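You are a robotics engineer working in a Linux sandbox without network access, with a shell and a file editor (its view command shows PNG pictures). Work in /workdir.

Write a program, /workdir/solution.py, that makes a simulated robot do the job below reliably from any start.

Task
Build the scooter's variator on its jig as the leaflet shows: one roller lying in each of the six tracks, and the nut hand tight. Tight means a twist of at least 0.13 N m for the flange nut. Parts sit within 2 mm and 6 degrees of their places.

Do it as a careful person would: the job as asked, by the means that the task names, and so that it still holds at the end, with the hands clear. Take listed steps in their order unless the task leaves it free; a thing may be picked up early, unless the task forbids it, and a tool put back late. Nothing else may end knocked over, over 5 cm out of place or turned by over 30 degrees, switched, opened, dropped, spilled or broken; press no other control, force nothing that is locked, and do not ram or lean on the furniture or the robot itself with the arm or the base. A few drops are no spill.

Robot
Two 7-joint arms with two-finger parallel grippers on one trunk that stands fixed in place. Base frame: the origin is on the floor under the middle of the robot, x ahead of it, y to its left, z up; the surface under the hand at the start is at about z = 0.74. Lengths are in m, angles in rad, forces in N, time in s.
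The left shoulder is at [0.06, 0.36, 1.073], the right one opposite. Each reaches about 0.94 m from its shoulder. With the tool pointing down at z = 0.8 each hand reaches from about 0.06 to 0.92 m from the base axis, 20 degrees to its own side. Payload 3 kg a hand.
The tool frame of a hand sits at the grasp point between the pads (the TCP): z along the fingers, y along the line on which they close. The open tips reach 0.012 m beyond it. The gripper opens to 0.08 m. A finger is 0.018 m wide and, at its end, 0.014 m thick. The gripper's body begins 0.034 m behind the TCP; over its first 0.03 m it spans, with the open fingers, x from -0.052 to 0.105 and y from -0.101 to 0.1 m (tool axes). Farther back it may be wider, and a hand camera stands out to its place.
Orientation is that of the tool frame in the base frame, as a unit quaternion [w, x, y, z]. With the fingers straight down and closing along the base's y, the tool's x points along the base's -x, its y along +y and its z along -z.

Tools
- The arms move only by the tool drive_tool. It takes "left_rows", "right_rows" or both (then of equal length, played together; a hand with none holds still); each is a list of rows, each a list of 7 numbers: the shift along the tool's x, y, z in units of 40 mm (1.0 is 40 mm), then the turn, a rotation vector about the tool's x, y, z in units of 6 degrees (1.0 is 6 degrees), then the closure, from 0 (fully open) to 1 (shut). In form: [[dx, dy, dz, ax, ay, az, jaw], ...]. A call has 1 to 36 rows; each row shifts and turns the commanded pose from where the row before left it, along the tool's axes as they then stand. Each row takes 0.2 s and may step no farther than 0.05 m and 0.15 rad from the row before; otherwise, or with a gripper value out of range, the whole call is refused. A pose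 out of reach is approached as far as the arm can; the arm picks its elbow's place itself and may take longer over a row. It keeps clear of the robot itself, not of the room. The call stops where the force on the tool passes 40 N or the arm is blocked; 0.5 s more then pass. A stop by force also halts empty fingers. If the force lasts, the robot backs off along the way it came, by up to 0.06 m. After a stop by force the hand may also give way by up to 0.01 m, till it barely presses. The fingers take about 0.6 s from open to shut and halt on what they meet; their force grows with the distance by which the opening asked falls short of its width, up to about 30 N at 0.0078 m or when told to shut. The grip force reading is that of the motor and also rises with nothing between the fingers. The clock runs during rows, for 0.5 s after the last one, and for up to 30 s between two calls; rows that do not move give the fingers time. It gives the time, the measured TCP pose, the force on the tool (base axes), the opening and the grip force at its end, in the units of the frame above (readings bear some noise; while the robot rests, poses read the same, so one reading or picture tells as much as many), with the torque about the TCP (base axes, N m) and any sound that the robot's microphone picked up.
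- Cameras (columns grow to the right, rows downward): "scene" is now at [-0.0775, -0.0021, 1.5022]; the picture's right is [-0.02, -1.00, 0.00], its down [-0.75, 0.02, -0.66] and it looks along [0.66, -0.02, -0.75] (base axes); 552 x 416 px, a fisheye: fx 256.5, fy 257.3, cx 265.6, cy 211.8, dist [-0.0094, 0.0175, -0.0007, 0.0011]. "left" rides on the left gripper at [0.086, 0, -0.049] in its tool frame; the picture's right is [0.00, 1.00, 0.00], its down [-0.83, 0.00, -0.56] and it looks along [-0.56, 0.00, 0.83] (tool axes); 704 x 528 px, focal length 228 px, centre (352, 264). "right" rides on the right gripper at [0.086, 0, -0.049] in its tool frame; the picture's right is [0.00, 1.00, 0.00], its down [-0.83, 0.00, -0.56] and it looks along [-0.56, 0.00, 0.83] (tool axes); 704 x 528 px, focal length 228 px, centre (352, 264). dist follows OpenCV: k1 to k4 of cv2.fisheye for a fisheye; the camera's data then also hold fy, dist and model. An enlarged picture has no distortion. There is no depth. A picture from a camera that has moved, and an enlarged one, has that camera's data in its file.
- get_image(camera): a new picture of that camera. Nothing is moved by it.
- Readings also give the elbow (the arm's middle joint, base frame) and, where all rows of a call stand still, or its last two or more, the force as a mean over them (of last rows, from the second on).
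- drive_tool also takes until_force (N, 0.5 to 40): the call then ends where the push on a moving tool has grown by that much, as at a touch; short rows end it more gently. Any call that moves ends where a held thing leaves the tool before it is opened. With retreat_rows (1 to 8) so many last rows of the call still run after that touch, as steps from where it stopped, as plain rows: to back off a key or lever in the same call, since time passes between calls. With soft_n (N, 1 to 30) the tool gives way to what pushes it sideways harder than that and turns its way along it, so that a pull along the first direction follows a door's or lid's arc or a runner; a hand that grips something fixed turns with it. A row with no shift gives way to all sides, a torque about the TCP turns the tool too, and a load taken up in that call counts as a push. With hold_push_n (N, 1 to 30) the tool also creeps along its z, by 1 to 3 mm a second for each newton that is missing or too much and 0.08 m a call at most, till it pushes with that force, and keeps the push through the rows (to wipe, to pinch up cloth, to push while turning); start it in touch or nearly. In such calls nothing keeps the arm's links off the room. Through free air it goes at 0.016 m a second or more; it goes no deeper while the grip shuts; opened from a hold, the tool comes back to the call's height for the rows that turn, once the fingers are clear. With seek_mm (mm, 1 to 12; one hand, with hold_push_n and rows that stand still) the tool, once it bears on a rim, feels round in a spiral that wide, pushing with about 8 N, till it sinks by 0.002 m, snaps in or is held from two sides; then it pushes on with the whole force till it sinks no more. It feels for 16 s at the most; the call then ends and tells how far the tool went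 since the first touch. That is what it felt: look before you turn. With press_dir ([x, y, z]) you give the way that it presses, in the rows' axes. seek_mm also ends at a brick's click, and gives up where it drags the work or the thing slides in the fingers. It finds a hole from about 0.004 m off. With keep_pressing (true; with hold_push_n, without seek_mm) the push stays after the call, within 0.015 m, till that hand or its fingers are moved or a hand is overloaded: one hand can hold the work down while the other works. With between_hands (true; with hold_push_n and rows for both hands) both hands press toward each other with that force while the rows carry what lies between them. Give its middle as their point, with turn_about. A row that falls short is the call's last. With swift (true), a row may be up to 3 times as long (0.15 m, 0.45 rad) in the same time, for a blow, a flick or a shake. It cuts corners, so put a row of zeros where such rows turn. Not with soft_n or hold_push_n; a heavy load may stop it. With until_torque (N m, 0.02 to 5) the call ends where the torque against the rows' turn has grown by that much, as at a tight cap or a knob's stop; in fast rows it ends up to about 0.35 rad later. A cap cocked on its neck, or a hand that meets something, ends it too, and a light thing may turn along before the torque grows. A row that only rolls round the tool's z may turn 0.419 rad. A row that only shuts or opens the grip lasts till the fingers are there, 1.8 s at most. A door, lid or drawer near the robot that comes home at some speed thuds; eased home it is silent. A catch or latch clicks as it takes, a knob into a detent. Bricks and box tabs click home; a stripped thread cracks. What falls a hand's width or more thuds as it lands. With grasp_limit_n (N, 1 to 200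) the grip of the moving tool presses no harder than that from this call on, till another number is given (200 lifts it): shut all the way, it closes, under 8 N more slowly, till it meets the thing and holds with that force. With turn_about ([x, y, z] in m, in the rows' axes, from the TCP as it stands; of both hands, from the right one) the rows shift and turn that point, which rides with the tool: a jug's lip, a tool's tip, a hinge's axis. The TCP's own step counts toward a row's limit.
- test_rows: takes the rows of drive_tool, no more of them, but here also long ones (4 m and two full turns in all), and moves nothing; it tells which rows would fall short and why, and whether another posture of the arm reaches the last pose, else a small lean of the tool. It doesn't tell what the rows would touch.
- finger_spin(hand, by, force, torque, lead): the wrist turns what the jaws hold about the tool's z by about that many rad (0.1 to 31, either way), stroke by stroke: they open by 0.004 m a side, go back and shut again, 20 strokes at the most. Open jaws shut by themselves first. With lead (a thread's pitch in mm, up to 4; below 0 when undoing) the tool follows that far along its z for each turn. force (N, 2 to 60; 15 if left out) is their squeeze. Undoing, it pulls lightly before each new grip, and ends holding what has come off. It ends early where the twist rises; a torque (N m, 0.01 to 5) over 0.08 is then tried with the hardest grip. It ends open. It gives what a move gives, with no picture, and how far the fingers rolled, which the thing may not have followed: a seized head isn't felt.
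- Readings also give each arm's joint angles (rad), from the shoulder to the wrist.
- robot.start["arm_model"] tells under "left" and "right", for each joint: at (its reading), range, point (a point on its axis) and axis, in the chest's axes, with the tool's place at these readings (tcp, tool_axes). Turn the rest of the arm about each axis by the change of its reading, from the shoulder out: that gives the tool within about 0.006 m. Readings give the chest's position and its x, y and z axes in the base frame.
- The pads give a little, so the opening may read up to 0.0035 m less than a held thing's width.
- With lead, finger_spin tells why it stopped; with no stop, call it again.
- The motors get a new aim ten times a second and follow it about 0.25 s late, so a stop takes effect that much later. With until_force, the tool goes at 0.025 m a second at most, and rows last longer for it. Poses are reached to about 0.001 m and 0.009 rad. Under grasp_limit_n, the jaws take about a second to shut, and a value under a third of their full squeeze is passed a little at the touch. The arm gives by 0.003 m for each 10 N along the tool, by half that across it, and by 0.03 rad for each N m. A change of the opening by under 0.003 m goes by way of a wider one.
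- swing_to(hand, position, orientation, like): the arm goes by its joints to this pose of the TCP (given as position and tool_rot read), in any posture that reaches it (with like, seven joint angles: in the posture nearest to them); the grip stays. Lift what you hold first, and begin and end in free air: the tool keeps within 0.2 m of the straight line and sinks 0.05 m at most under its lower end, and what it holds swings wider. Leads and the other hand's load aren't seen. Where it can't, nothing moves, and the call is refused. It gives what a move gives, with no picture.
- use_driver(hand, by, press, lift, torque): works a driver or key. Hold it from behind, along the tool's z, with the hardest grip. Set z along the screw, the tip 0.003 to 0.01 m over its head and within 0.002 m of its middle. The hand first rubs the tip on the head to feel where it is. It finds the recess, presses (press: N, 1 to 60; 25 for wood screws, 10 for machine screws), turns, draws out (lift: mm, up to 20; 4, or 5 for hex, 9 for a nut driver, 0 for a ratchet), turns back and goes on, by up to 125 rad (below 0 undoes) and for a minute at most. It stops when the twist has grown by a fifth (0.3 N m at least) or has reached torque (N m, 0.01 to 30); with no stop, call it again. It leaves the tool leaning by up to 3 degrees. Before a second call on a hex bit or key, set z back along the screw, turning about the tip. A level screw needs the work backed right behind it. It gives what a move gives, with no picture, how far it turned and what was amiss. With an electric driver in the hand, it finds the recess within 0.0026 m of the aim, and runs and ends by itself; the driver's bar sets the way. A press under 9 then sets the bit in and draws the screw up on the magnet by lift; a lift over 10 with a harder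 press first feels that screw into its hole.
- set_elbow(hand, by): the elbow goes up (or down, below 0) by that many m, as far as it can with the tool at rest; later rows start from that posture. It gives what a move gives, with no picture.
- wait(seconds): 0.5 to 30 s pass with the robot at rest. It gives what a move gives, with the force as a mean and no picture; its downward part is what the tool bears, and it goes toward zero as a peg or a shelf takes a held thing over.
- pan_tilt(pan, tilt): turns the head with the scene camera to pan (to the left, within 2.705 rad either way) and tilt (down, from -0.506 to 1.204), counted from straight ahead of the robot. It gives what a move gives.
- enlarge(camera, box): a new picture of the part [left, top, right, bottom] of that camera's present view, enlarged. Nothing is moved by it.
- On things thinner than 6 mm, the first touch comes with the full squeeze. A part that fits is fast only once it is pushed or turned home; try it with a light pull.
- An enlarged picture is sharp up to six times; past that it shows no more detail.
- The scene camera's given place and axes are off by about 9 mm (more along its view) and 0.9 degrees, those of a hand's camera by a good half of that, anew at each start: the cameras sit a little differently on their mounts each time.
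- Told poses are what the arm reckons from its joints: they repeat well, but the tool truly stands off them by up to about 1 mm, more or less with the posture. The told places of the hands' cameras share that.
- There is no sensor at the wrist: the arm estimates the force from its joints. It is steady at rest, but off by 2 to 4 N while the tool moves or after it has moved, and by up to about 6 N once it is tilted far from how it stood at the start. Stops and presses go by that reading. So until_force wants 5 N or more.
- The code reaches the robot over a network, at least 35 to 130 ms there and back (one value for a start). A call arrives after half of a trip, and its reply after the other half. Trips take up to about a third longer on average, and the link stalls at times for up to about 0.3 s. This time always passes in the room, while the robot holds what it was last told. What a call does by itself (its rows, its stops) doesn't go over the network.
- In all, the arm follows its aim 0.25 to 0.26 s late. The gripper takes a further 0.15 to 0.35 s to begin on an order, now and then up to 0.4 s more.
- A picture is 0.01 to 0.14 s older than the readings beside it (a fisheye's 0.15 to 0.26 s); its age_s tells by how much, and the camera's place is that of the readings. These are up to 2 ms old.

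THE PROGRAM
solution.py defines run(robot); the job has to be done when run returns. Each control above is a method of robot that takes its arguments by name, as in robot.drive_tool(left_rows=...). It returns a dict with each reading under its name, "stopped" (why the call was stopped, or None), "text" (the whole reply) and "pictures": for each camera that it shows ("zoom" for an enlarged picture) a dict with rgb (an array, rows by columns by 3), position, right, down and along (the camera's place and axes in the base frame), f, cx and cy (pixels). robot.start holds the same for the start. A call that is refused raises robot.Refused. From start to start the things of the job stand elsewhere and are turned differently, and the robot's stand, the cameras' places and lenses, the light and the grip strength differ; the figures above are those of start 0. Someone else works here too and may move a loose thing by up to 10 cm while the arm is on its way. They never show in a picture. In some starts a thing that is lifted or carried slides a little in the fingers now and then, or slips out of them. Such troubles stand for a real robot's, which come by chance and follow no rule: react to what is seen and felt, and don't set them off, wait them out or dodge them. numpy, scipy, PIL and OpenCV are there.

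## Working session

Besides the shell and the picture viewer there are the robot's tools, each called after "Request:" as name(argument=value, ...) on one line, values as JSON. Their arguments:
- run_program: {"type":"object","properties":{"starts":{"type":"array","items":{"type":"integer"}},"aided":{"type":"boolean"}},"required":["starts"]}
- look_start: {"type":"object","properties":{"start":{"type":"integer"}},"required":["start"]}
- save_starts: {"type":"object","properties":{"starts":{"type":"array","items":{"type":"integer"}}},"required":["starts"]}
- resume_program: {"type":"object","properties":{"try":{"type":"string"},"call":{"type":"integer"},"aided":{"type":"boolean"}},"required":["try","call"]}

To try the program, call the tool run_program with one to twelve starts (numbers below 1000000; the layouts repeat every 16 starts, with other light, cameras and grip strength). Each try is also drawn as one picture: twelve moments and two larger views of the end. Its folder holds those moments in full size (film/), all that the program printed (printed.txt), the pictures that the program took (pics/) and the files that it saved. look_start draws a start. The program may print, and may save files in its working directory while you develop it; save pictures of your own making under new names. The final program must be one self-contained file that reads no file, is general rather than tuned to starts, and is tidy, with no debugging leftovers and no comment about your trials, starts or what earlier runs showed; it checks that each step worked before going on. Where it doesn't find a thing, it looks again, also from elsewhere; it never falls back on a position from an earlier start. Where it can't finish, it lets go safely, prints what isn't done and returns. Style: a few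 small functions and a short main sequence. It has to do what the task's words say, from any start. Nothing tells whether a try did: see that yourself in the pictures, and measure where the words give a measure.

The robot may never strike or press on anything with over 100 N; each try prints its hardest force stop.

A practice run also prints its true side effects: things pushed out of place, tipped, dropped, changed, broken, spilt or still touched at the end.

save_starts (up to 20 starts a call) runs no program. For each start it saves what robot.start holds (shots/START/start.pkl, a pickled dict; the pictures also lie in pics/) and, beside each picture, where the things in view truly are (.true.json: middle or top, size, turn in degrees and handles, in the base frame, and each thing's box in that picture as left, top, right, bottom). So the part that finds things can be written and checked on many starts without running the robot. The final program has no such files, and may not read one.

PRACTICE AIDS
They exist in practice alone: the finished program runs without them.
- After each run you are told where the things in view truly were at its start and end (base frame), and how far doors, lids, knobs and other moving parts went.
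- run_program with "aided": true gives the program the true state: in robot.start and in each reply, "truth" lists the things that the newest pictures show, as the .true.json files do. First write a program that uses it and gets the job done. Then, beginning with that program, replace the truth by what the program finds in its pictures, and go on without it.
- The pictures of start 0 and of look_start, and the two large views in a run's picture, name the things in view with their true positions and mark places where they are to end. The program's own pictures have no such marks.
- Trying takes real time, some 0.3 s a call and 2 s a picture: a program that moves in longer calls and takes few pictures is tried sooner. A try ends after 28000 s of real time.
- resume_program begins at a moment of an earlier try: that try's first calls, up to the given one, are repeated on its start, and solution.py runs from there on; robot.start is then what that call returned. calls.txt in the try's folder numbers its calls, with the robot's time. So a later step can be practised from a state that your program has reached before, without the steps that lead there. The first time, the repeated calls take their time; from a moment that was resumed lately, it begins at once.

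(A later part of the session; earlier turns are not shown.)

View /workdir/runs/002_start1/pics/000_scene.png

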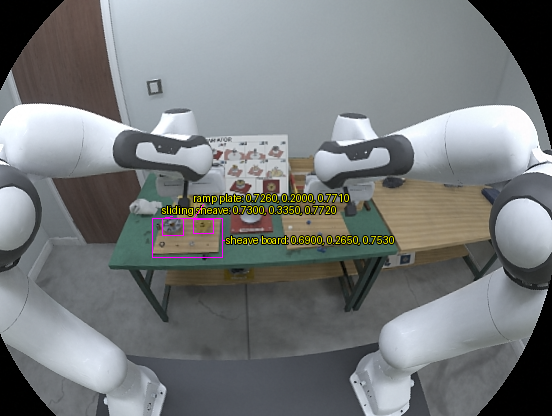

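```bash
cd /workdir; cat > solution.py <<'E'
import numpy as np
def run(robot):
    def z(cam, box):
        r = robot.enlarge(camera=cam, box=box)
        p = r['pictures']
        print(r['text'], {k:{a:(b if a!='rgb' else b.shape) for a,b in v.items()} for k,v in p.items()})
    z('scene',[210,92,310,168])
    z('scene',[235,160,295,205])
    z('left',[300,180,460,290])
    z('right',[250,140,450,290])
    z('right',[400,210,510,290])
E
python3 - <<'E'
import json,glob
for s in range(16):
    th={}
    seen=[]
    for c in ['scene','left','right']:
        for t in json.load(open(f'/workdir/shots/{s}/pics/000_{c}.true.json'))['things']:
            k=(t['name'],tuple(t['centre']))
            if k not in th: th[k]=t
    print('---',s)
    for k,t in sorted(th.items()):
        print('  ',t['name'],t['centre'],t['size'],t['yaw'],t['tilt'],t['foot_top_z'], {a:b for a,b in t.items() if a not in ('name','centre','size','yaw','tilt','foot_top_z','box')} or '')
E
```

```text
--- 0
   bright washer [0.563, 0.224, 0.763] [0.022, 0.021, 0.002] -86.0 0 [0.762, 0.764] 
   dark shim [0.554, 0.353, 0.763] [0.027, 0.026, 0.002] -86.0 0 [0.762, 0.764] 
   flange nut [0.614, 0.061, 0.747] [0.023, 0.023, 0.014] -14.0 0 [0.74, 0.754] 
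   guide bush [0.551, -0.096, 0.747] [0.016, 0.016, 0.015] 28.0 0 [0.74, 0.755] 
   guide bush [0.564, -0.299, 0.759] [0.016, 0.016, 0.015] 157.0 0 [0.752, 0.767] 
   guide bush [0.671, -0.122, 0.747] [0.016, 0.016, 0.015] -77.0 0 [0.74, 0.755] 
   ramp plate [0.661, 0.195, 0.77] [0.082, 0.077, 0.013] -86.0 0 [0.764, 0.777] 
   roller board [0.64, -0.285, 0.749] [0.28, 0.2, 0.019] -90.0 0 [0.74, 0.759] 
   roller weight [0.511, -0.388, 0.748] [0.016, 0.013, 0.016] 154.0 0 [0.74, 0.756] 
   roller weight [0.52, -0.35, 0.748] [0.016, 0.013, 0.016] 170.0 0 [0.74, 0.756] 
   roller weight [0.524, -0.195, 0.748] [0.016, 0.013, 0.016] -29.0 0 [0.74, 0.756] 
   roller weight [0.606, -0.306, 0.76] [0.016, 0.013, 0.016] 102.0 5 [0.751, 0.769] 
   roller weight [0.706, -0.304, 0.76] [0.016, 0.013, 0.016] 156.0 28 [0.749, 0.771] 
   roller weight [0.739, -0.196, 0.76] [0.016, 0.013, 0.016] 149.0 6 [0.751, 0.769] 
   sliding sheave [0.656, 0.33, 0.771] [0.09, 0.09, 0.039] -86.0 0 [0.752, 0.791] 
   steel sleeve [0.658, 0.434, 0.754] [0.02, 0.02, 0.028] 30.0 0 [0.74, 0.768] 
--- 1
   bright washer [0.63, 0.235, 0.763] [0.022, 0.021, 0.002] -90.0 0 [0.762, 0.765] 
   dark shim [0.63, 0.365, 0.763] [0.027, 0.026, 0.002] -90.0 0 [0.762, 0.764] 
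   flange nut [0.57, 0.18, 0.747] [0.023, 0.023, 0.014] -168.0 0 [0.74, 0.754] 
   guide bush [0.628, 0.002, 0.747] [0.016, 0.016, 0.015] -99.0 0 [0.74, 0.755] 
   guide bush [0.638, -0.051, 0.747] [0.016, 0.016, 0.015] 93.0 0 [0.74, 0.755] 
   guide bush [0.692, -0.171, 0.759] [0.016, 0.016, 0.015] -84.0 0 [0.752, 0.767] 
   ramp plate [0.726, 0.2, 0.771] [0.082, 0.077, 0.013] -90.0 0 [0.764, 0.778] 
   roller weight [0.571, -0.29, 0.746] [0.016, 0.013, 0.016] -118.0 90 [0.74, 0.753] 
   roller weight [0.579, -0.274, 0.746] [0.016, 0.013, 0.016] -98.0 90 [0.74, 0.753] 
   roller weight [0.617, -0.44, 0.746] [0.016, 0.013, 0.016] 150.0 90 [0.74, 0.753] 
   roller weight [0.644, -0.29, 0.76] [0.016, 0.013, 0.016] 129.0 0 [0.752, 0.768] 
   roller weight [0.72, -0.257, 0.76] [0.016, 0.013, 0.016] 50.0 0 [0.752, 0.768] 
   roller weight [0.807, -0.167, 0.748] [0.016, 0.013, 0.016] 134.0 0 [0.74, 0.756] 
   sheave board [0.69, 0.265, 0.753] [0.28, 0.2, 0.026] -90.0 0 [0.74, 0.766] 
   sliding sheave [0.73, 0.335, 0.772] [0.09, 0.09, 0.039] -90.0 0 [0.752, 0.792] 
   steel sleeve [0.733, 0.404, 0.766] [0.02, 0.02, 0.028] 103.0 0 [0.752, 0.78] 
--- 2
   bright washer [0.61, 0.179, 0.763] [0.022, 0.021, 0.002] -90.0 0 [0.762, 0.764] 
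   dark shim [0.61, 0.309, 0.763] [0.027, 0.026, 0.002] -90.0 0 [0.762, 0.764] 
   flange nut [0.819, 0.115, 0.747] [0.023, 0.023, 0.014] -79.0 0 [0.74, 0.754] 
   guide bush [0.544, -0.395, 0.747] [0.016, 0.016, 0.015] -165.0 0 [0.74, 0.755] 
   guide bush [0.696, -0.289, 0.759] [0.016, 0.016, 0.015] -88.0 0 [0.752, 0.767] 
   guide bush [0.74, -0.185, 0.747] [0.016, 0.016, 0.015] -3.0 0 [0.74, 0.755] 
   ramp plate [0.706, 0.143, 0.77] [0.082, 0.077, 0.013] -90.0 0 [0.764, 0.777] 
   roller board [0.69, -0.335, 0.749] [0.28, 0.2, 0.019] -90.0 0 [0.74, 0.759] 
   roller weight [0.562, -0.228, 0.748] [0.016, 0.013, 0.016] -131.0 0 [0.74, 0.756] 
   roller weight [0.569, -0.274, 0.748] [0.016, 0.013, 0.016] -99.0 175 [0.739, 0.757] 
   roller weight [0.586, -0.516, 0.748] [0.016, 0.013, 0.016] -88.0 73 [0.738, 0.758] 
   roller weight [0.611, -0.372, 0.76] [0.016, 0.013, 0.016] -1.0 0 [0.752, 0.768] 
   roller weight [0.714, -0.219, 0.76] [0.016, 0.013, 0.016] -133.0 0 [0.752, 0.768] 
   roller weight [0.828, -0.228, 0.748] [0.016, 0.013, 0.016] -70.0 0 [0.74, 0.756] 
   sliding sheave [0.719, 0.38, 0.762] [0.09, 0.09, 0.039] 174.0 11 [0.731, 0.793] 
   steel sleeve [0.597, 0.409, 0.754] [0.02, 0.02, 0.028] 156.0 0 [0.74, 0.768] 
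--- 3
   bright washer [0.68, 0.235, 0.763] [0.022, 0.021, 0.002] -90.0 0 [0.762, 0.765] 
   dark shim [0.68, 0.365, 0.763] [0.027, 0.026, 0.002] -90.0 0 [0.762, 0.764] 
   flange nut [0.599, 0.095, 0.747] [0.023, 0.023, 0.014] -168.0 0 [0.74, 0.754] 
   guide bush [0.705, -0.119, 0.747] [0.016, 0.016, 0.015] -148.0 0 [0.74, 0.755] 
   guide bush [0.712, -0.299, 0.759] [0.016, 0.016, 0.015] -13.0 0 [0.752, 0.767] 
   guide bush [0.714, -0.247, 0.759] [0.016, 0.016, 0.015] 178.0 0 [0.752, 0.767] 
   ramp plate [0.776, 0.2, 0.771] [0.082, 0.077, 0.013] -90.0 0 [0.764, 0.777] 
   roller weight [0.609, -0.287, 0.748] [0.016, 0.013, 0.016] -120.0 0 [0.74, 0.756] 
   roller weight [0.632, -0.434, 0.748] [0.016, 0.013, 0.016] 179.0 0 [0.74, 0.756] 
   roller weight [0.656, -0.396, 0.76] [0.016, 0.013, 0.016] 80.0 0 [0.752, 0.768] 
   roller weight [0.675, -0.171, 0.76] [0.016, 0.013, 0.016] 37.0 0 [0.752, 0.768] 
   roller weight [0.679, -0.454, 0.748] [0.016, 0.013, 0.016] -125.0 0 [0.74, 0.756] 
   roller weight [0.768, -0.153, 0.76] [0.016, 0.013, 0.016] -26.0 0 [0.752, 0.768] 
   sheave board [0.74, 0.265, 0.753] [0.28, 0.2, 0.026] -90.0 0 [0.74, 0.766] 
   sliding sheave [0.78, 0.335, 0.772] [0.09, 0.09, 0.039] -90.0 0 [0.752, 0.791] 
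   steel sleeve [0.75, 0.433, 0.754] [0.02, 0.02, 0.028] -23.0 0 [0.74, 0.768] 
--- 4
   bright washer [0.68, 0.285, 0.763] [0.022, 0.021, 0.002] -90.0 0 [0.762, 0.765] 
   dark shim [0.68, 0.415, 0.763] [0.027, 0.026, 0.002] -90.0 0 [0.762, 0.764] 
   flange nut [0.61, -0.012, 0.747] [0.023, 0.023, 0.014] 0.0 0 [0.74, 0.754] 
   guide bush [0.595, -0.257, 0.747] [0.016, 0.016, 0.015] 14.0 180 [0.74, 0.755] 
   guide bush [0.711, -0.118, 0.759] [0.016, 0.016, 0.015] -140.0 0 [0.752, 0.767] 
   guide bush [0.791, -0.06, 0.747] [0.016, 0.016, 0.015] -172.0 90 [0.737, 0.757] 
   ramp plate [0.776, 0.25, 0.771] [0.082, 0.077, 0.013] -90.0 0 [0.764, 0.778] 
   roller weight [0.604, -0.093, 0.748] [0.016, 0.013, 0.016] 36.0 0 [0.74, 0.756] 
   roller weight [0.658, -0.133, 0.76] [0.016, 0.013, 0.016] -46.0 5 [0.751, 0.769] 
   roller weight [0.658, -0.023, 0.748] [0.016, 0.013, 0.016] 7.0 0 [0.74, 0.756] 
   roller weight [0.713, -0.08, 0.748] [0.016, 0.013, 0.016] -18.0 0 [0.74, 0.756] 
   roller weight [0.756, -0.41, 0.748] [0.016, 0.013, 0.016] -109.0 0 [0.74, 0.756] 
   roller weight [0.771, -0.372, 0.76] [0.016, 0.013, 0.016] -8.0 5 [0.751, 0.769] 
   sheave board [0.74, 0.315, 0.753] [0.28, 0.2, 0.026] -90.0 0 [0.74, 0.766] 
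   sliding sheave [0.76, 0.488, 0.762] [0.09, 0.09, 0.039] -100.0 11 [0.734, 0.79] 
   steel sleeve [0.618, 0.254, 0.754] [0.02, 0.02, 0.028] 94.0 0 [0.74, 0.768] 
--- 5
   bright washer [0.565, 0.239, 0.763] [0.022, 0.021, 0.002] -95.0 0 [0.762, 0.764] 
   dark shim [0.576, 0.369, 0.763] [0.027, 0.026, 0.002] -95.0 0 [0.762, 0.764] 
   flange nut [0.705, 0.414, 0.75] [0.023, 0.023, 0.014] 176.0 92 [0.735, 0.766] 
   guide bush [0.493, -0.269, 0.747] [0.016, 0.016, 0.015] 57.0 0 [0.74, 0.755] 
   guide bush [0.499, -0.005, 0.747] [0.016, 0.016, 0.015] -47.0 0 [0.74, 0.755] 
   guide bush [0.507, -0.378, 0.747] [0.016, 0.016, 0.015] -116.0 0 [0.74, 0.755] 
   ramp plate [0.658, 0.196, 0.77] [0.082, 0.077, 0.013] -95.0 0 [0.764, 0.777] 
   roller weight [0.507, -0.226, 0.748] [0.016, 0.013, 0.016] 7.0 0 [0.74, 0.756] 
   roller weight [0.548, -0.372, 0.76] [0.016, 0.013, 0.016] -48.0 5 [0.751, 0.769] 
   roller weight [0.618, -0.02, 0.748] [0.016, 0.013, 0.016] -26.0 0 [0.74, 0.756] 
   roller weight [0.648, -0.349, 0.76] [0.016, 0.013, 0.016] 177.0 5 [0.751, 0.769] 
   roller weight [0.71, -0.422, 0.76] [0.016, 0.013, 0.016] 6.0 5 [0.751, 0.769] 
   roller weight [0.75, -0.216, 0.748] [0.016, 0.013, 0.016] -153.0 5 [0.739, 0.757] 
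   sheave board [0.627, 0.264, 0.753] [0.28, 0.2, 0.026] -95.0 0 [0.74, 0.765] 
   sliding sheave [0.566, 0.456, 0.759] [0.09, 0.09, 0.039] 163.0 0 [0.74, 0.779] 
   steel sleeve [0.664, 0.109, 0.754] [0.02, 0.02, 0.028] -98.0 0 [0.74, 0.768] 
--- 6
   bright washer [0.68, 0.135, 0.763] [0.022, 0.021, 0.002] -90.0 0 [0.762, 0.765] 
   dark shim [0.68, 0.265, 0.763] [0.027, 0.026, 0.002] -90.0 0 [0.762, 0.764] 
   flange nut [0.687, -0.13, 0.747] [0.023, 0.023, 0.014] -167.0 0 [0.74, 0.754] 
   guide bush [0.596, -0.492, 0.747] [0.016, 0.016, 0.015] -73.0 0 [0.74, 0.755] 
   guide bush [0.653, -0.093, 0.747] [0.016, 0.016, 0.015] -109.0 0 [0.74, 0.755] 
   guide bush [0.816, -0.261, 0.759] [0.016, 0.016, 0.015] -36.0 0 [0.752, 0.767] 
   ramp plate [0.776, 0.1, 0.771] [0.082, 0.077, 0.013] -90.0 0 [0.764, 0.778] 
   roller weight [0.62, -0.243, 0.748] [0.016, 0.013, 0.016] 170.0 0 [0.74, 0.756] 
   roller weight [0.633, -0.551, 0.748] [0.016, 0.013, 0.016] -121.0 0 [0.74, 0.756] 
   roller weight [0.664, -0.052, 0.748] [0.016, 0.013, 0.016] 28.0 0 [0.74, 0.756] 
   roller weight [0.697, -0.212, 0.748] [0.016, 0.013, 0.016] 133.0 0 [0.74, 0.756] 
   roller weight [0.752, -0.339, 0.76] [0.016, 0.013, 0.016] 46.0 0 [0.752, 0.768] 
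   roller weight [0.754, -0.488, 0.76] [0.016, 0.013, 0.016] 177.0 0 [0.752, 0.768] 
   sheave board [0.74, 0.165, 0.753] [0.28, 0.2, 0.026] -90.0 0 [0.74, 0.766] 
   sliding sheave [0.762, 0.337, 0.762] [0.09, 0.09, 0.039] -19.0 12 [0.731, 0.793] 
   steel sleeve [0.679, 0.351, 0.754] [0.02, 0.02, 0.028] -8.0 0 [0.74, 0.768] 
--- 7
   bright washer [0.53, 0.285, 0.763] [0.022, 0.021, 0.002] -90.0 0 [0.762, 0.765] 
   dark shim [0.53, 0.415, 0.763] [0.027, 0.026, 0.002] -90.0 0 [0.762, 0.764] 
   flange nut [0.457, 0.305, 0.747] [0.023, 0.023, 0.014] -20.0 0 [0.74, 0.754] 
   guide bush [0.456, -0.179, 0.747] [0.016, 0.016, 0.015] 26.0 0 [0.74, 0.755] 
   guide bush [0.539, -0.372, 0.759] [0.016, 0.016, 0.015] -80.0 0 [0.752, 0.767] 
   guide bush [0.62, -0.099, 0.759] [0.016, 0.016, 0.015] -14.0 0 [0.752, 0.767] 
   ramp plate [0.626, 0.25, 0.771] [0.082, 0.077, 0.013] -90.0 0 [0.764, 0.777] 
   roller board [0.59, -0.235, 0.749] [0.28, 0.2, 0.019] -90.0 0 [0.74, 0.759] 
   roller weight [0.457, 0.07, 0.748] [0.016, 0.013, 0.016] -174.0 0 [0.74, 0.756] 
   roller weight [0.467, -0.331, 0.748] [0.016, 0.013, 0.016] 45.0 0 [0.74, 0.756] 
   roller weight [0.475, -0.25, 0.748] [0.016, 0.013, 0.016] -59.0 0 [0.74, 0.756] 
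   roller weight [0.548, -0.397, 0.748] [0.016, 0.013, 0.016] -51.0 163 [0.738, 0.758] 
   roller weight [0.573, -0.326, 0.76] [0.016, 0.013, 0.016] -2.0 0 [0.752, 0.768] 
   roller weight [0.67, -0.22, 0.76] [0.016, 0.013, 0.016] 1.0 0 [0.752, 0.768] 
   sliding sheave [0.63, 0.385, 0.772] [0.09, 0.09, 0.039] -90.0 0 [0.752, 0.791] 
   steel sleeve [0.508, 0.024, 0.754] [0.02, 0.02, 0.028] 41.0 0 [0.74, 0.768] 
--- 8
   bright washer [0.563, 0.177, 0.763] [0.022, 0.021, 0.002] -93.0 0 [0.762, 0.764] 
   dark shim [0.569, 0.307, 0.763] [0.027, 0.026, 0.002] -93.0 0 [0.762, 0.764] 
   flange nut [0.572, -0.2, 0.747] [0.023, 0.023, 0.014] -100.0 0 [0.74, 0.754] 
   guide bush [0.517, -0.286, 0.747] [0.016, 0.016, 0.015] 88.0 0 [0.74, 0.755] 
   guide bush [0.572, -0.495, 0.759] [0.016, 0.016, 0.015] -114.0 0 [0.752, 0.767] 
   guide bush [0.667, -0.554, 0.747] [0.016, 0.016, 0.015] 18.0 0 [0.74, 0.755] 
   ramp plate [0.657, 0.137, 0.77] [0.082, 0.077, 0.013] -93.0 0 [0.764, 0.777] 
   roller board [0.64, -0.385, 0.749] [0.28, 0.2, 0.019] -90.0 0 [0.74, 0.759] 
   roller weight [0.504, -0.436, 0.748] [0.016, 0.013, 0.016] -179.0 163 [0.738, 0.758] 
   roller weight [0.549, -0.403, 0.76] [0.016, 0.013, 0.016] -123.0 5 [0.751, 0.769] 
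   roller weight [0.597, -0.247, 0.76] [0.016, 0.013, 0.016] 0.0 5 [0.751, 0.769] 
   roller weight [0.613, -0.563, 0.748] [0.016, 0.013, 0.016] -90.0 141 [0.737, 0.759] 
   roller weight [0.651, -0.416, 0.76] [0.016, 0.013, 0.016] -115.0 5 [0.751, 0.769] 
   roller weight [0.77, -0.274, 0.748] [0.016, 0.013, 0.016] -116.0 0 [0.74, 0.756] 
   sliding sheave [0.668, 0.272, 0.771] [0.09, 0.09, 0.039] -93.0 0 [0.752, 0.791] 
   steel sleeve [0.51, -0.064, 0.754] [0.02, 0.02, 0.028] 24.0 0 [0.74, 0.768] 
--- 9
   bright washer [0.695, 0.246, 0.763] [0.022, 0.021, 0.002] -91.0 0 [0.762, 0.764] 
   dark shim [0.696, 0.376, 0.763] [0.027, 0.026, 0.002] -91.0 0 [0.762, 0.764] 
   flange nut [0.69, 0.024, 0.747] [0.023, 0.023, 0.014] 156.0 0 [0.74, 0.754] 
   guide bush [0.648, -0.415, 0.747] [0.016, 0.016, 0.015] 137.0 0 [0.74, 0.755] 
   guide bush [0.738, -0.402, 0.759] [0.016, 0.016, 0.015] -119.0 0 [0.752, 0.767] 
   guide bush [0.763, -0.088, 0.747] [0.016, 0.016, 0.015] 56.0 0 [0.74, 0.755] 
   ramp plate [0.791, 0.21, 0.77] [0.082, 0.077, 0.013] -91.0 0 [0.764, 0.777] 
   roller weight [0.647, -0.234, 0.748] [0.016, 0.013, 0.016] 146.0 0 [0.74, 0.756] 
   roller weight [0.714, -0.111, 0.748] [0.016, 0.013, 0.016] 179.0 0 [0.74, 0.756] 
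   roller weight [0.764, -0.184, 0.76] [0.016, 0.013, 0.016] -179.0 5 [0.751, 0.769] 
   roller weight [0.831, -0.423, 0.76] [0.016, 0.013, 0.016] -176.0 5 [0.751, 0.769] 
   roller weight [0.841, -0.254, 0.76] [0.016, 0.013, 0.016] -47.0 5 [0.751, 0.769] 
   roller weight [0.871, -0.152, 0.76] [0.016, 0.013, 0.016] -125.0 5 [0.751, 0.769] 
   sheave board [0.755, 0.276, 0.753] [0.28, 0.2, 0.026] -91.0 0 [0.74, 0.765] 
   sliding sheave [0.764, 0.463, 0.759] [0.09, 0.09, 0.039] 168.0 0 [0.74, 0.779] 
   steel sleeve [0.811, 0.291, 0.766] [0.02, 0.02, 0.028] -14.0 0 [0.752, 0.78] 
--- 10
   bright washer [0.658, 0.122, 0.763] [0.022, 0.021, 0.002] -90.0 0 [0.762, 0.764] 
   dark shim [0.658, 0.252, 0.763] [0.027, 0.026, 0.002] -90.0 0 [0.762, 0.764] 
   flange nut [0.635, -0.148, 0.747] [0.023, 0.023, 0.014] -137.0 0 [0.74, 0.754] 
   guide bush [0.626, -0.404, 0.747] [0.016, 0.016, 0.015] 68.0 0 [0.74, 0.755] 
   guide bush [0.716, -0.17, 0.747] [0.016, 0.016, 0.015] -95.0 0 [0.74, 0.755] 
   guide bush [0.898, -0.285, 0.747] [0.016, 0.016, 0.015] 82.0 0 [0.74, 0.755] 
   ramp plate [0.753, 0.087, 0.77] [0.082, 0.077, 0.013] -90.0 0 [0.764, 0.777] 
   roller weight [0.601, -0.268, 0.748] [0.016, 0.013, 0.016] -130.0 0 [0.74, 0.756] 
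   roller weight [0.628, -0.295, 0.746] [0.016, 0.013, 0.016] -90.0 90 [0.74, 0.753] 
   roller weight [0.669, -0.423, 0.76] [0.016, 0.013, 0.016] -180.0 0 [0.752, 0.768] 
   roller weight [0.758, -0.513, 0.76] [0.016, 0.013, 0.016] -51.0 0 [0.752, 0.768] 
   roller weight [0.821, -0.233, 0.748] [0.016, 0.013, 0.016] 73.0 0 [0.74, 0.756] 
   roller weight [0.86, -0.311, 0.748] [0.016, 0.013, 0.016] 160.0 118 [0.737, 0.759] 
   sheave board [0.718, 0.152, 0.753] [0.28, 0.2, 0.026] -90.0 0 [0.74, 0.765] 
   sliding sheave [0.758, 0.222, 0.771] [0.09, 0.09, 0.039] -90.0 0 [0.752, 0.791] 
   steel sleeve [0.656, -0.039, 0.754] [0.02, 0.02, 0.028] -22.0 0 [0.74, 0.768] 
--- 11
   bright washer [0.519, 0.119, 0.763] [0.022, 0.021, 0.002] -84.0 0 [0.762, 0.764] 
   dark shim [0.505, 0.248, 0.763] [0.027, 0.026, 0.002] -84.0 0 [0.762, 0.764] 
   flange nut [0.558, -0.079, 0.747] [0.023, 0.023, 0.014] 17.0 0 [0.74, 0.754] 
   guide bush [0.6, -0.258, 0.759] [0.016, 0.016, 0.015] -151.0 0 [0.752, 0.767] 
   guide bush [0.64, -0.512, 0.759] [0.016, 0.016, 0.015] 41.0 0 [0.752, 0.767] 
   guide bush [0.684, -0.252, 0.759] [0.016, 0.016, 0.015] -151.0 0 [0.752, 0.767] 
   ramp plate [0.618, 0.094, 0.77] [0.082, 0.077, 0.013] -84.0 0 [0.764, 0.777] 
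   roller weight [0.475, -0.321, 0.748] [0.016, 0.013, 0.016] -94.0 0 [0.74, 0.756] 
   roller weight [0.499, -0.088, 0.748] [0.016, 0.013, 0.016] -26.0 0 [0.74, 0.756] 
   roller weight [0.516, -0.417, 0.76] [0.016, 0.013, 0.016] 129.0 0 [0.752, 0.768] 
   roller weight [0.532, -0.22, 0.748] [0.016, 0.013, 0.016] -47.0 0 [0.74, 0.756] 
   roller weight [0.565, -0.552, 0.746] [0.016, 0.013, 0.016] 142.0 90 [0.74, 0.753] 
   roller weight [0.582, -0.421, 0.76] [0.016, 0.013, 0.016] -34.0 0 [0.752, 0.768] 
   sheave board [0.575, 0.155, 0.753] [0.28, 0.2, 0.026] -84.0 0 [0.74, 0.765] 
   sliding sheave [0.608, 0.229, 0.771] [0.09, 0.09, 0.039] -84.0 0 [0.752, 0.791] 
   steel sleeve [0.61, 0.346, 0.754] [0.02, 0.02, 0.028] -61.0 0 [0.74, 0.768] 
--- 12
   bright washer [0.68, 0.085, 0.763] [0.022, 0.021, 0.002] -90.0 0 [0.762, 0.765] 
   dark shim [0.68, 0.215, 0.763] [0.027, 0.026, 0.002] -90.0 0 [0.762, 0.764] 
   flange nut [0.611, 0.166, 0.747] [0.023, 0.023, 0.014] -61.0 0 [0.74, 0.754] 
   guide bush [0.702, -0.167, 0.747] [0.016, 0.016, 0.015] 65.0 0 [0.74, 0.755] 
   guide bush [0.75, -0.446, 0.759] [0.016, 0.016, 0.015] 78.0 0 [0.752, 0.767] 
   guide bush [0.788, -0.421, 0.759] [0.016, 0.016, 0.015] -25.0 0 [0.752, 0.767] 
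   ramp plate [0.776, 0.05, 0.771] [0.082, 0.077, 0.013] -90.0 0 [0.764, 0.777] 
   roller board [0.716, -0.431, 0.749] [0.28, 0.2, 0.019] -92.0 0 [0.74, 0.759] 
   roller weight [0.632, -0.377, 0.76] [0.016, 0.013, 0.016] 99.0 5 [0.751, 0.769] 
   roller weight [0.636, -0.545, 0.76] [0.016, 0.013, 0.016] 136.0 5 [0.751, 0.769] 
   roller weight [0.668, -0.206, 0.748] [0.016, 0.013, 0.016] 142.0 0 [0.74, 0.756] 
   roller weight [0.714, -0.292, 0.76] [0.016, 0.013, 0.016] -40.0 5 [0.751, 0.769] 
   roller weight [0.723, -0.4, 0.76] [0.016, 0.013, 0.016] -105.0 5 [0.751, 0.769] 
   roller weight [0.731, -0.482, 0.76] [0.016, 0.013, 0.016] 103.0 5 [0.751, 0.769] 
   sliding sheave [0.78, 0.185, 0.772] [0.09, 0.09, 0.039] -90.0 0 [0.752, 0.791] 
   steel sleeve [0.782, 0.269, 0.754] [0.02, 0.02, 0.028] -88.0 0 [0.74, 0.768] 
--- 13
   bright washer [0.73, 0.135, 0.763] [0.022, 0.021, 0.002] -90.0 0 [0.762, 0.765] 
   dark shim [0.73, 0.265, 0.763] [0.027, 0.026, 0.002] -90.0 0 [0.762, 0.764] 
   flange nut [0.776, 0.2, 0.759] [0.023, 0.023, 0.014] -112.0 0 [0.752, 0.766] 
   guide bush [0.723, -0.168, 0.747] [0.016, 0.016, 0.015] 120.0 0 [0.74, 0.755] 
   guide bush [0.758, -0.498, 0.759] [0.016, 0.016, 0.015] -63.0 0 [0.752, 0.767] 
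   guide bush [0.798, -0.505, 0.759] [0.016, 0.016, 0.015] 25.0 0 [0.752, 0.767] 
   ramp plate [0.826, 0.1, 0.771] [0.082, 0.077, 0.013] -90.0 0 [0.764, 0.778] 
   roller weight [0.658, -0.518, 0.748] [0.016, 0.013, 0.016] -18.0 0 [0.74, 0.756] 
   roller weight [0.66, -0.115, 0.748] [0.016, 0.013, 0.016] -47.0 0 [0.74, 0.756] 
   roller weight [0.68, -0.372, 0.748] [0.016, 0.013, 0.016] 67.0 0 [0.74, 0.756] 
   roller weight [0.751, -0.446, 0.76] [0.016, 0.013, 0.016] -166.0 0 [0.752, 0.768] 
   roller weight [0.754, -0.203, 0.748] [0.016, 0.013, 0.016] -13.0 0 [0.74, 0.756] 
   roller weight [0.851, -0.36, 0.76] [0.016, 0.013, 0.016] 134.0 0 [0.752, 0.768] 
   sliding sheave [0.735, 0.362, 0.759] [0.09, 0.09, 0.039] -124.0 0 [0.74, 0.779] 
   steel sleeve [0.66, 0.147, 0.75] [0.02, 0.02, 0.028] -93.0 90 [0.737, 0.762] 
--- 14
   bright washer [0.58, 0.085, 0.763] [0.022, 0.021, 0.002] -90.0 0 [0.762, 0.765] 
   dark shim [0.58, 0.215, 0.763] [0.027, 0.026, 0.002] -90.0 0 [0.762, 0.764] 
   flange nut [0.768, -0.026, 0.747] [0.023, 0.023, 0.014] -132.0 0 [0.74, 0.754] 
   guide bush [0.512, -0.314, 0.747] [0.016, 0.016, 0.015] 60.0 0 [0.74, 0.755] 
   guide bush [0.668, -0.316, 0.759] [0.016, 0.016, 0.015] 166.0 0 [0.752, 0.767] 
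   guide bush [0.718, -0.605, 0.747] [0.016, 0.016, 0.015] -11.0 0 [0.74, 0.755] 
   ramp plate [0.676, 0.05, 0.771] [0.082, 0.077, 0.013] -90.0 0 [0.764, 0.777] 
   roller board [0.64, -0.435, 0.749] [0.28, 0.2, 0.019] -90.0 0 [0.74, 0.759] 
   roller weight [0.501, -0.396, 0.748] [0.016, 0.013, 0.016] -147.0 0 [0.74, 0.756] 
   roller weight [0.503, -0.254, 0.748] [0.016, 0.013, 0.016] -122.0 0 [0.74, 0.756] 
   roller weight [0.527, -0.522, 0.746] [0.016, 0.013, 0.016] -112.0 90 [0.74, 0.753] 
   roller weight [0.574, -0.394, 0.76] [0.016, 0.013, 0.016] -36.0 156 [0.749, 0.771] 
   roller weight [0.728, -0.49, 0.76] [0.016, 0.013, 0.016] -143.0 5 [0.751, 0.769] 
   roller weight [0.758, -0.284, 0.748] [0.016, 0.013, 0.016] -106.0 0 [0.74, 0.756] 
   sliding sheave [0.68, 0.185, 0.772] [0.09, 0.09, 0.039] -90.0 0 [0.752, 0.791] 
   steel sleeve [0.519, -0.011, 0.754] [0.02, 0.02, 0.028] -166.0 0 [0.74, 0.768] 
--- 15
   bright washer [0.63, 0.235, 0.763] [0.022, 0.021, 0.002] -90.0 0 [0.762, 0.765] 
   dark shim [0.63, 0.365, 0.763] [0.027, 0.026, 0.002] -90.0 0 [0.762, 0.764] 
   flange nut [0.618, 0.105, 0.747] [0.023, 0.023, 0.014] -76.0 0 [0.74, 0.754] 
   guide bush [0.551, -0.328, 0.747] [0.016, 0.016, 0.015] -20.0 0 [0.74, 0.755] 
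   guide bush [0.595, -0.333, 0.759] [0.016, 0.016, 0.015] 144.0 0 [0.752, 0.767] 
   guide bush [0.644, -0.223, 0.759] [0.016, 0.016, 0.015] 7.0 0 [0.752, 0.767] 
   ramp plate [0.726, 0.2, 0.771] [0.082, 0.077, 0.013] -90.0 0 [0.764, 0.777] 
   roller weight [0.554, -0.278, 0.748] [0.016, 0.013, 0.016] 117.0 163 [0.738, 0.758] 
   roller weight [0.655, 0.051, 0.748] [0.016, 0.013, 0.016] 167.0 0 [0.74, 0.756] 
   roller weight [0.661, -0.323, 0.76] [0.016, 0.013, 0.016] 167.0 5 [0.751, 0.769] 
   roller weight [0.709, -0.15, 0.76] [0.016, 0.013, 0.016] -168.0 5 [0.751, 0.769] 
   roller weight [0.737, -0.395, 0.76] [0.016, 0.013, 0.016] 67.0 5 [0.751, 0.769] 
   roller weight [0.817, -0.174, 0.748] [0.016, 0.013, 0.016] 162.0 0 [0.74, 0.756] 
   sheave board [0.69, 0.265, 0.753] [0.28, 0.2, 0.026] -90.0 0 [0.74, 0.766] 
   sliding sheave [0.73, 0.335, 0.772] [0.09, 0.09, 0.039] -90.0 0 [0.752, 0.791] 
   steel sleeve [0.557, 0.416, 0.754] [0.02, 0.02, 0.028] 13.0 0 [0.74, 0.768] 
```

Request:
run_program(starts=[0])

```text
start 0: the program ran to its end; ended at 1 s after 5 calls; force stops 0; side effects: none; picture: runs/003_start0/film.png
truly, at the start (base frame, m): dark shim middle [0.554, 0.353, 0.763], turned -86.0 degrees; steel sleeve middle [0.658, 0.434, 0.754], turned 30.0 degrees; sliding sheave middle [0.656, 0.33, 0.771], turned -86.0 degrees; ramp plate middle [0.661, 0.195, 0.77], turned -86.0 degrees; bright washer middle [0.563, 0.224, 0.763], turned -86.0 degrees; roller weight middle [0.511, -0.388, 0.748], turned 154.0 degrees; roller weight middle [0.524, -0.195, 0.748], turned -29.0 degrees; roller weight middle [0.606, -0.306, 0.76], turned 102.0 degrees; roller weight middle [0.739, -0.196, 0.76], turned 149.0 degrees;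 roller weight middle [0.52, -0.35, 0.748], turned 170.0 degrees; roller weight middle [0.706, -0.304, 0.76], turned 156.0 degrees; guide bush middle [0.564, -0.299, 0.759], turned 157.0 degrees; guide bush middle [0.671, -0.122, 0.747], turned -77.0 degrees; guide bush middle [0.551, -0.096, 0.747], turned 28.0 degrees; flange nut middle [0.614, 0.061, 0.747], turned -14.0 degrees; roller board middle [0.64, -0.285, 0.749], turned -90.0 degrees
truly, at the end (base frame, m): dark shim middle [0.554, 0.353, 0.763], turned -86.0 degrees; steel sleeve middle [0.658, 0.434, 0.754], turned 30.0 degrees; sliding sheave middle [0.656, 0.33, 0.771], turned -86.0 degrees; ramp plate middle [0.661, 0.195, 0.77], turned -86.0 degrees; bright washer middle [0.563, 0.224, 0.763], turned -86.0 degrees; roller weight middle [0.511, -0.388, 0.748], turned 154.0 degrees; roller weight middle [0.524, -0.195, 0.748], turned -29.0 degrees; roller weight middle [0.606, -0.306, 0.76], turned 102.0 degrees; roller weight middle [0.739, -0.196, 0.76], turned 149.0 degrees; roller weight middle [0.52, -0.35, 0.748], turned 170.0 degrees; roller weight middle [0.706, -0.304, 0.76], turned 156.0 degrees; guide bush middle [0.564, -0.299, 0.759], turned 157.0 degrees; guide bush middle [0.671, -0.122, 0.747], turned -77.0 degrees; guide bush middle [0.551, -0.096, 0.747], turned 28.0 degrees; flange nut middle [0.614, 0.061, 0.747], turned -14.0 degrees; roller board middle [0.64, -0.285, 0.749], turned -90.0 degrees
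5.03 times; it has an f, cx and cy of its own {'zoom': {'position': array([-0.0775, -0.0021,  1.5022]), 'right': array([-0.0237, -0.9997,  0.    ]), 'down': array([-0.7519,  0.0178, -0.659 ]), 'along': array([ 0.6589, -0.0156, -0.7521]), 'f': 1290.0, 'cx': 307.5, 'cy': 717.0, 'age_s': 0.25, 'rgb': (552, 552, 3)}}
8.03 times; it has an f, cx and cy of its own {'zoom': {'position': array([-0.0775, -0.0021,  1.5022]), 'right': array([-0.0237, -0.9997,  0.    ]), 'down': array([-0.7519,  0.0178, -0.659 ]), 'along': array([ 0.6589, -0.0156, -0.7521]), 'f': 2059.2, 'cx': 281.0, 'cy': 514.7, 'age_s': 0.24, 'rgb': (552, 552, 3)}}
4.40 times; it has an f, cx and cy of its own {'zoom': {'position': array([0.42  , 0.2485, 1.182 ]), 'right': array([-3.e-04,  1.e+00,  8.e-04]), 'down': array([ 8.285e-01, -1.000e-04,  5.599e-01]), 'along': array([ 5.599e-01,  8.000e-04, -8.285e-01]), 'f': 1000.9, 'cx': 228.8, 'cy': 391.6, 'age_s': 0.026, 'rgb': (528, 704, 3)}}
3.52 times; it has an f, cx and cy of its own {'zoom': {'position': array([ 0.4515, -0.244 ,  1.1763]), 'right': array([-5.e-04,  1.e+00,  2.e-04]), 'down': array([8.274e-01, 3.000e-04, 5.616e-01]), 'along': array([ 5.616e-01,  5.000e-04, -8.274e-01]), 'f': 800.7, 'cx': 359.0, 'cy': 436.5, 'age_s': 0.041, 'rgb': (528, 704, 3)}}
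6.40 times; it has an f, cx and cy of its own {'zoom': {'position': array([ 0.4515, -0.244 ,  1.1763]), 'right': array([-5.e-04,  1.e+00,  2.e-04]), 'down': array([8.274e-01, 3.000e-04, 5.616e-01]), 'along': array([ 5.616e-01,  5.000e-04, -8.274e-01]), 'f': 1455.9, 'cx': -307.2, 'cy': 353.6, 'age_s': 0.018, 'rgb': (528, 704, 3)}}
```

```bash
cd /workdir; ls -R runs/003_start0; cat runs/003_start0/calls.txt
```

```text
runs/003_start0:
calls.txt
film
film.png
pics
printed.txt
solution.py

runs/003_start0/film:
00_0s.png
01_0s.png
02_0s.png
03_0s.png
04_0s.png
05_0s.png
06_1s.png
07_1s.png
08_1s.png
09_1s.png
10_1s.png
11_1s.png

runs/003_start0/pics:
000_left.json
000_left.png
000_right.json
000_right.png
000_scene.json
000_scene.png
001_zoom.json
001_zoom.png
002_zoom.json
002_zoom.png
003_zoom.json
003_zoom.png
004_zoom.json
004_zoom.png
005_zoom.json
005_zoom.png
1 0.1 s enlarge
2 0.2 s enlarge
3 0.3 s enlarge
4 0.4 s enlarge
5 0.5 s enlarge
```

View /workdir/runs/003_start0/film.png

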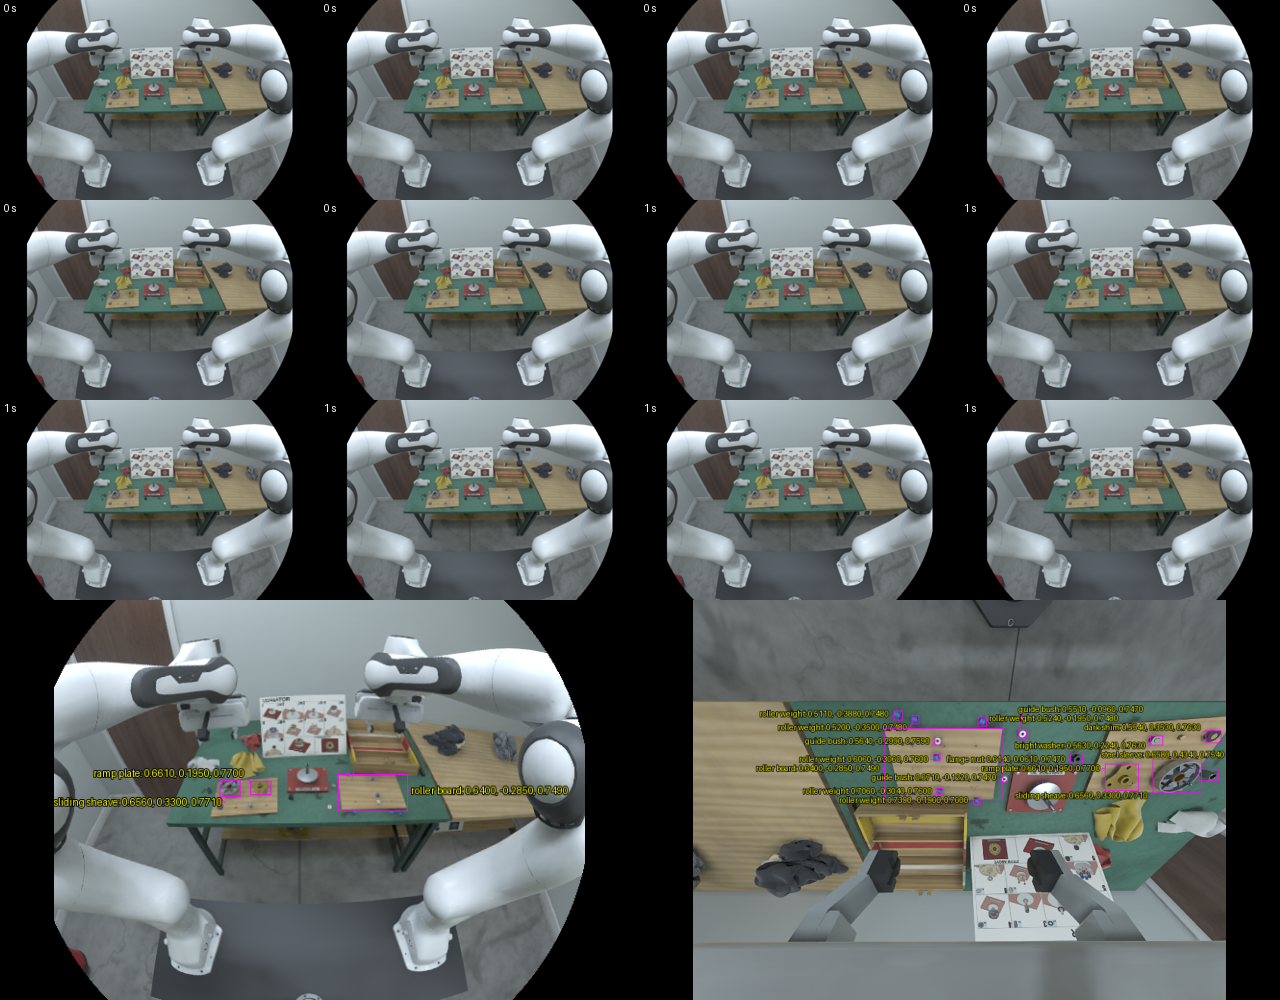

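View /workdir/runs/003_start0/pics/001_zoom.png

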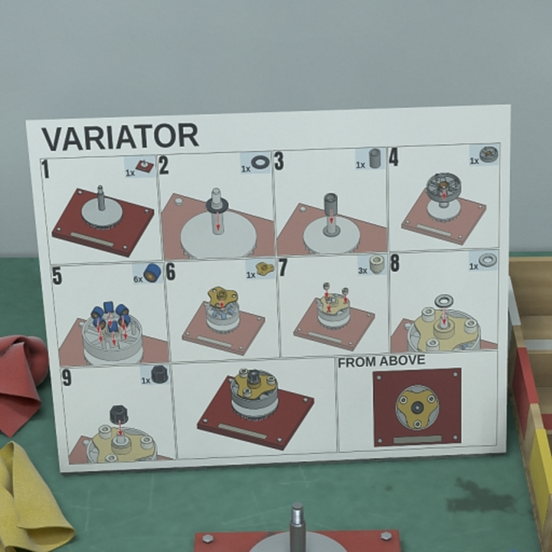

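View /workdir/runs/003_start0/pics/003_zoom.png

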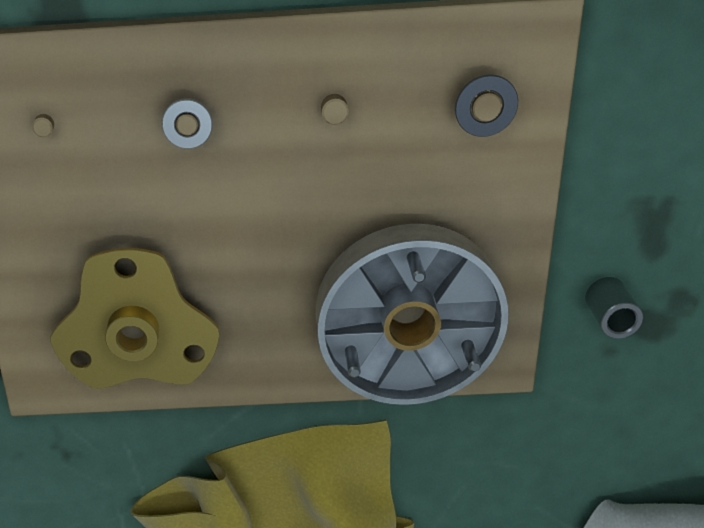

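View /workdir/runs/003_start0/pics/004_zoom.png

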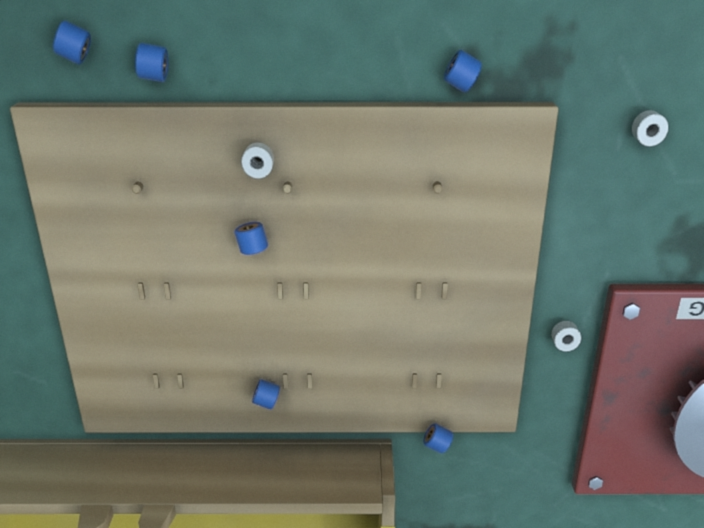

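View /workdir/runs/003_start0/pics/005_zoom.png

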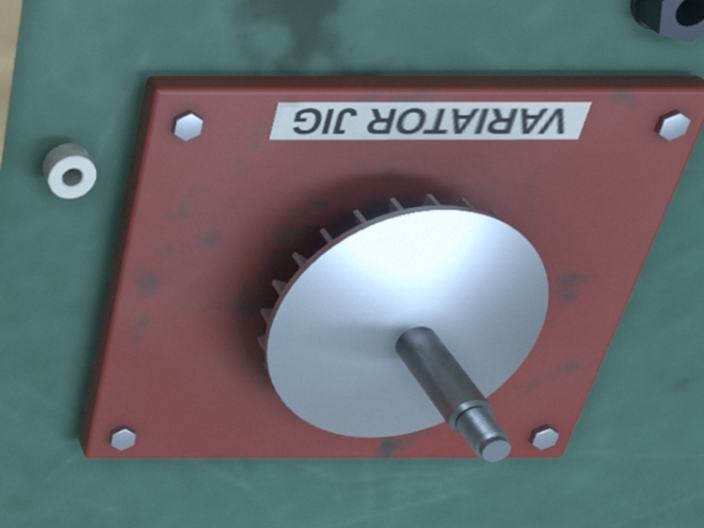

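```bash
cd /workdir; mkdir -p dev; cat > dev/lib0.py <<'E'
import numpy as np, cv2, pickle
from scipy.spatial.transform import Rotation as Rot
DOWN = np.diag([-1., 1., -1.])
def Rz(a): return Rot.from_rotvec([0,0,a]).as_matrix()
def Ry(a): return Rot.from_rotvec([0,a,0]).as_matrix()
def Rx(a): return Rot.from_rotvec([a,0,0]).as_matrix()
class Arm:
    def __init__(s, robot, name, st):
        s.robot, s.name, s.st = robot, name, st
        s.jaw = 0.0
    def pose(s):
        r = s.st['r']; q = r[s.name+'_tool_rot']
        return np.array(r[s.name+'_position']), Rot.from_quat([q[1],q[2],q[3],q[0]]).as_matrix()
    def rows(s, p0, R0, p1, R1, jaw, step=0.045, astep=0.13):
        rv = Rot.from_matrix(R0.T@R1).as_rotvec()
        n = max(1, int(np.ceil(max(np.linalg.norm(p1-p0)/step, np.linalg.norm(rv)/astep))))
        out=[]
        for i in range(n):
            R = R0@Rot.from_rotvec(rv*i/n).as_matrix()
            out.append([*(R.T@(p1-p0)/n/0.04), *(rv/n/np.radians(6)), jaw])
        return [[float(x) for x in r] for r in out]
    def drive(s, rows, **kw):
        r = s.robot.drive_tool(**{s.name+'_rows': rows}, **kw)
        s.st['r'] = r
        return r
    def go(s, p, R=None, jaw=None, step=0.045, **kw):
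        p0,R0 = s.pose()
        if R is None: R=R0
        if jaw is not None: s.jaw=jaw
        rows = s.rows(p0,R0,np.array(p,float),R,s.jaw,step)
        for i in range(0,len(rows),36):
            r = s.drive(rows[i:i+36], **kw)
        return r
def proj(pic, P):
    d = np.asarray(P,float)-pic['position']
    z = d@pic['along']
    return np.stack([pic['cx']+pic['f']*(d@pic['right'])/z, pic['cy']+pic['f']*(d@pic['down'])/z],-1)
def campic(arm):
    p,R = arm.pose()
    return dict(position=p+R@[0.086,0,-0.049], right=R@[0,1,0], down=R@[-0.8284,0,-0.56], along=R@[-0.56,0,0.8284], f=228., cx=352., cy=264.)
def zoom(arm, P, z=6):
    u,v = proj(campic(arm),P)
    w,h = 352/z, 264/z
    u=min(max(u,w),704-w); v=min(max(v,h),528-h)
    return arm.robot.enlarge(camera=arm.name, box=[float(u-w),float(v-h),float(u+w),float(v+h)])['pictures']['zoom']
E
cat dev/lib0.py > solution.py; cat >> solution.py <<'E'
def run(robot):
    st={'r':robot.start}
    L,R=Arm(robot,'left',st),Arm(robot,'right',st)
    r=L.go([0.72,0.02,1.0],DOWN.copy(),None) if False else None
    r=L.go([0.72,0.02,1.02],Ry(-0.15)@DOWN)
    print(r['text'], r['pictures'].keys(), r.keys())
    robot.get_image(camera='left')
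    for box in [[200,60,352,174],[352,60,504,174],[200,160,352,274],[352,160,504,274],[200,260,352,374],[352,260,504,374]]:
        robot.enlarge(camera='left',box=box)
    for P in [[0.656,0.33,0.78],[0.661,0.195,0.77],[0.554,0.353,0.763],[0.563,0.224,0.763],[0.614,0.061,0.747],[0.658,0.434,0.754]]:
        # camera straight above
        r=L.go(np.array(P)+[0.07,0,0.10],DOWN)
        print(r['text'])
        zoom(L,P,2.5 if P[2]>0.769 else 6)
E
```

```text
(no output)
```

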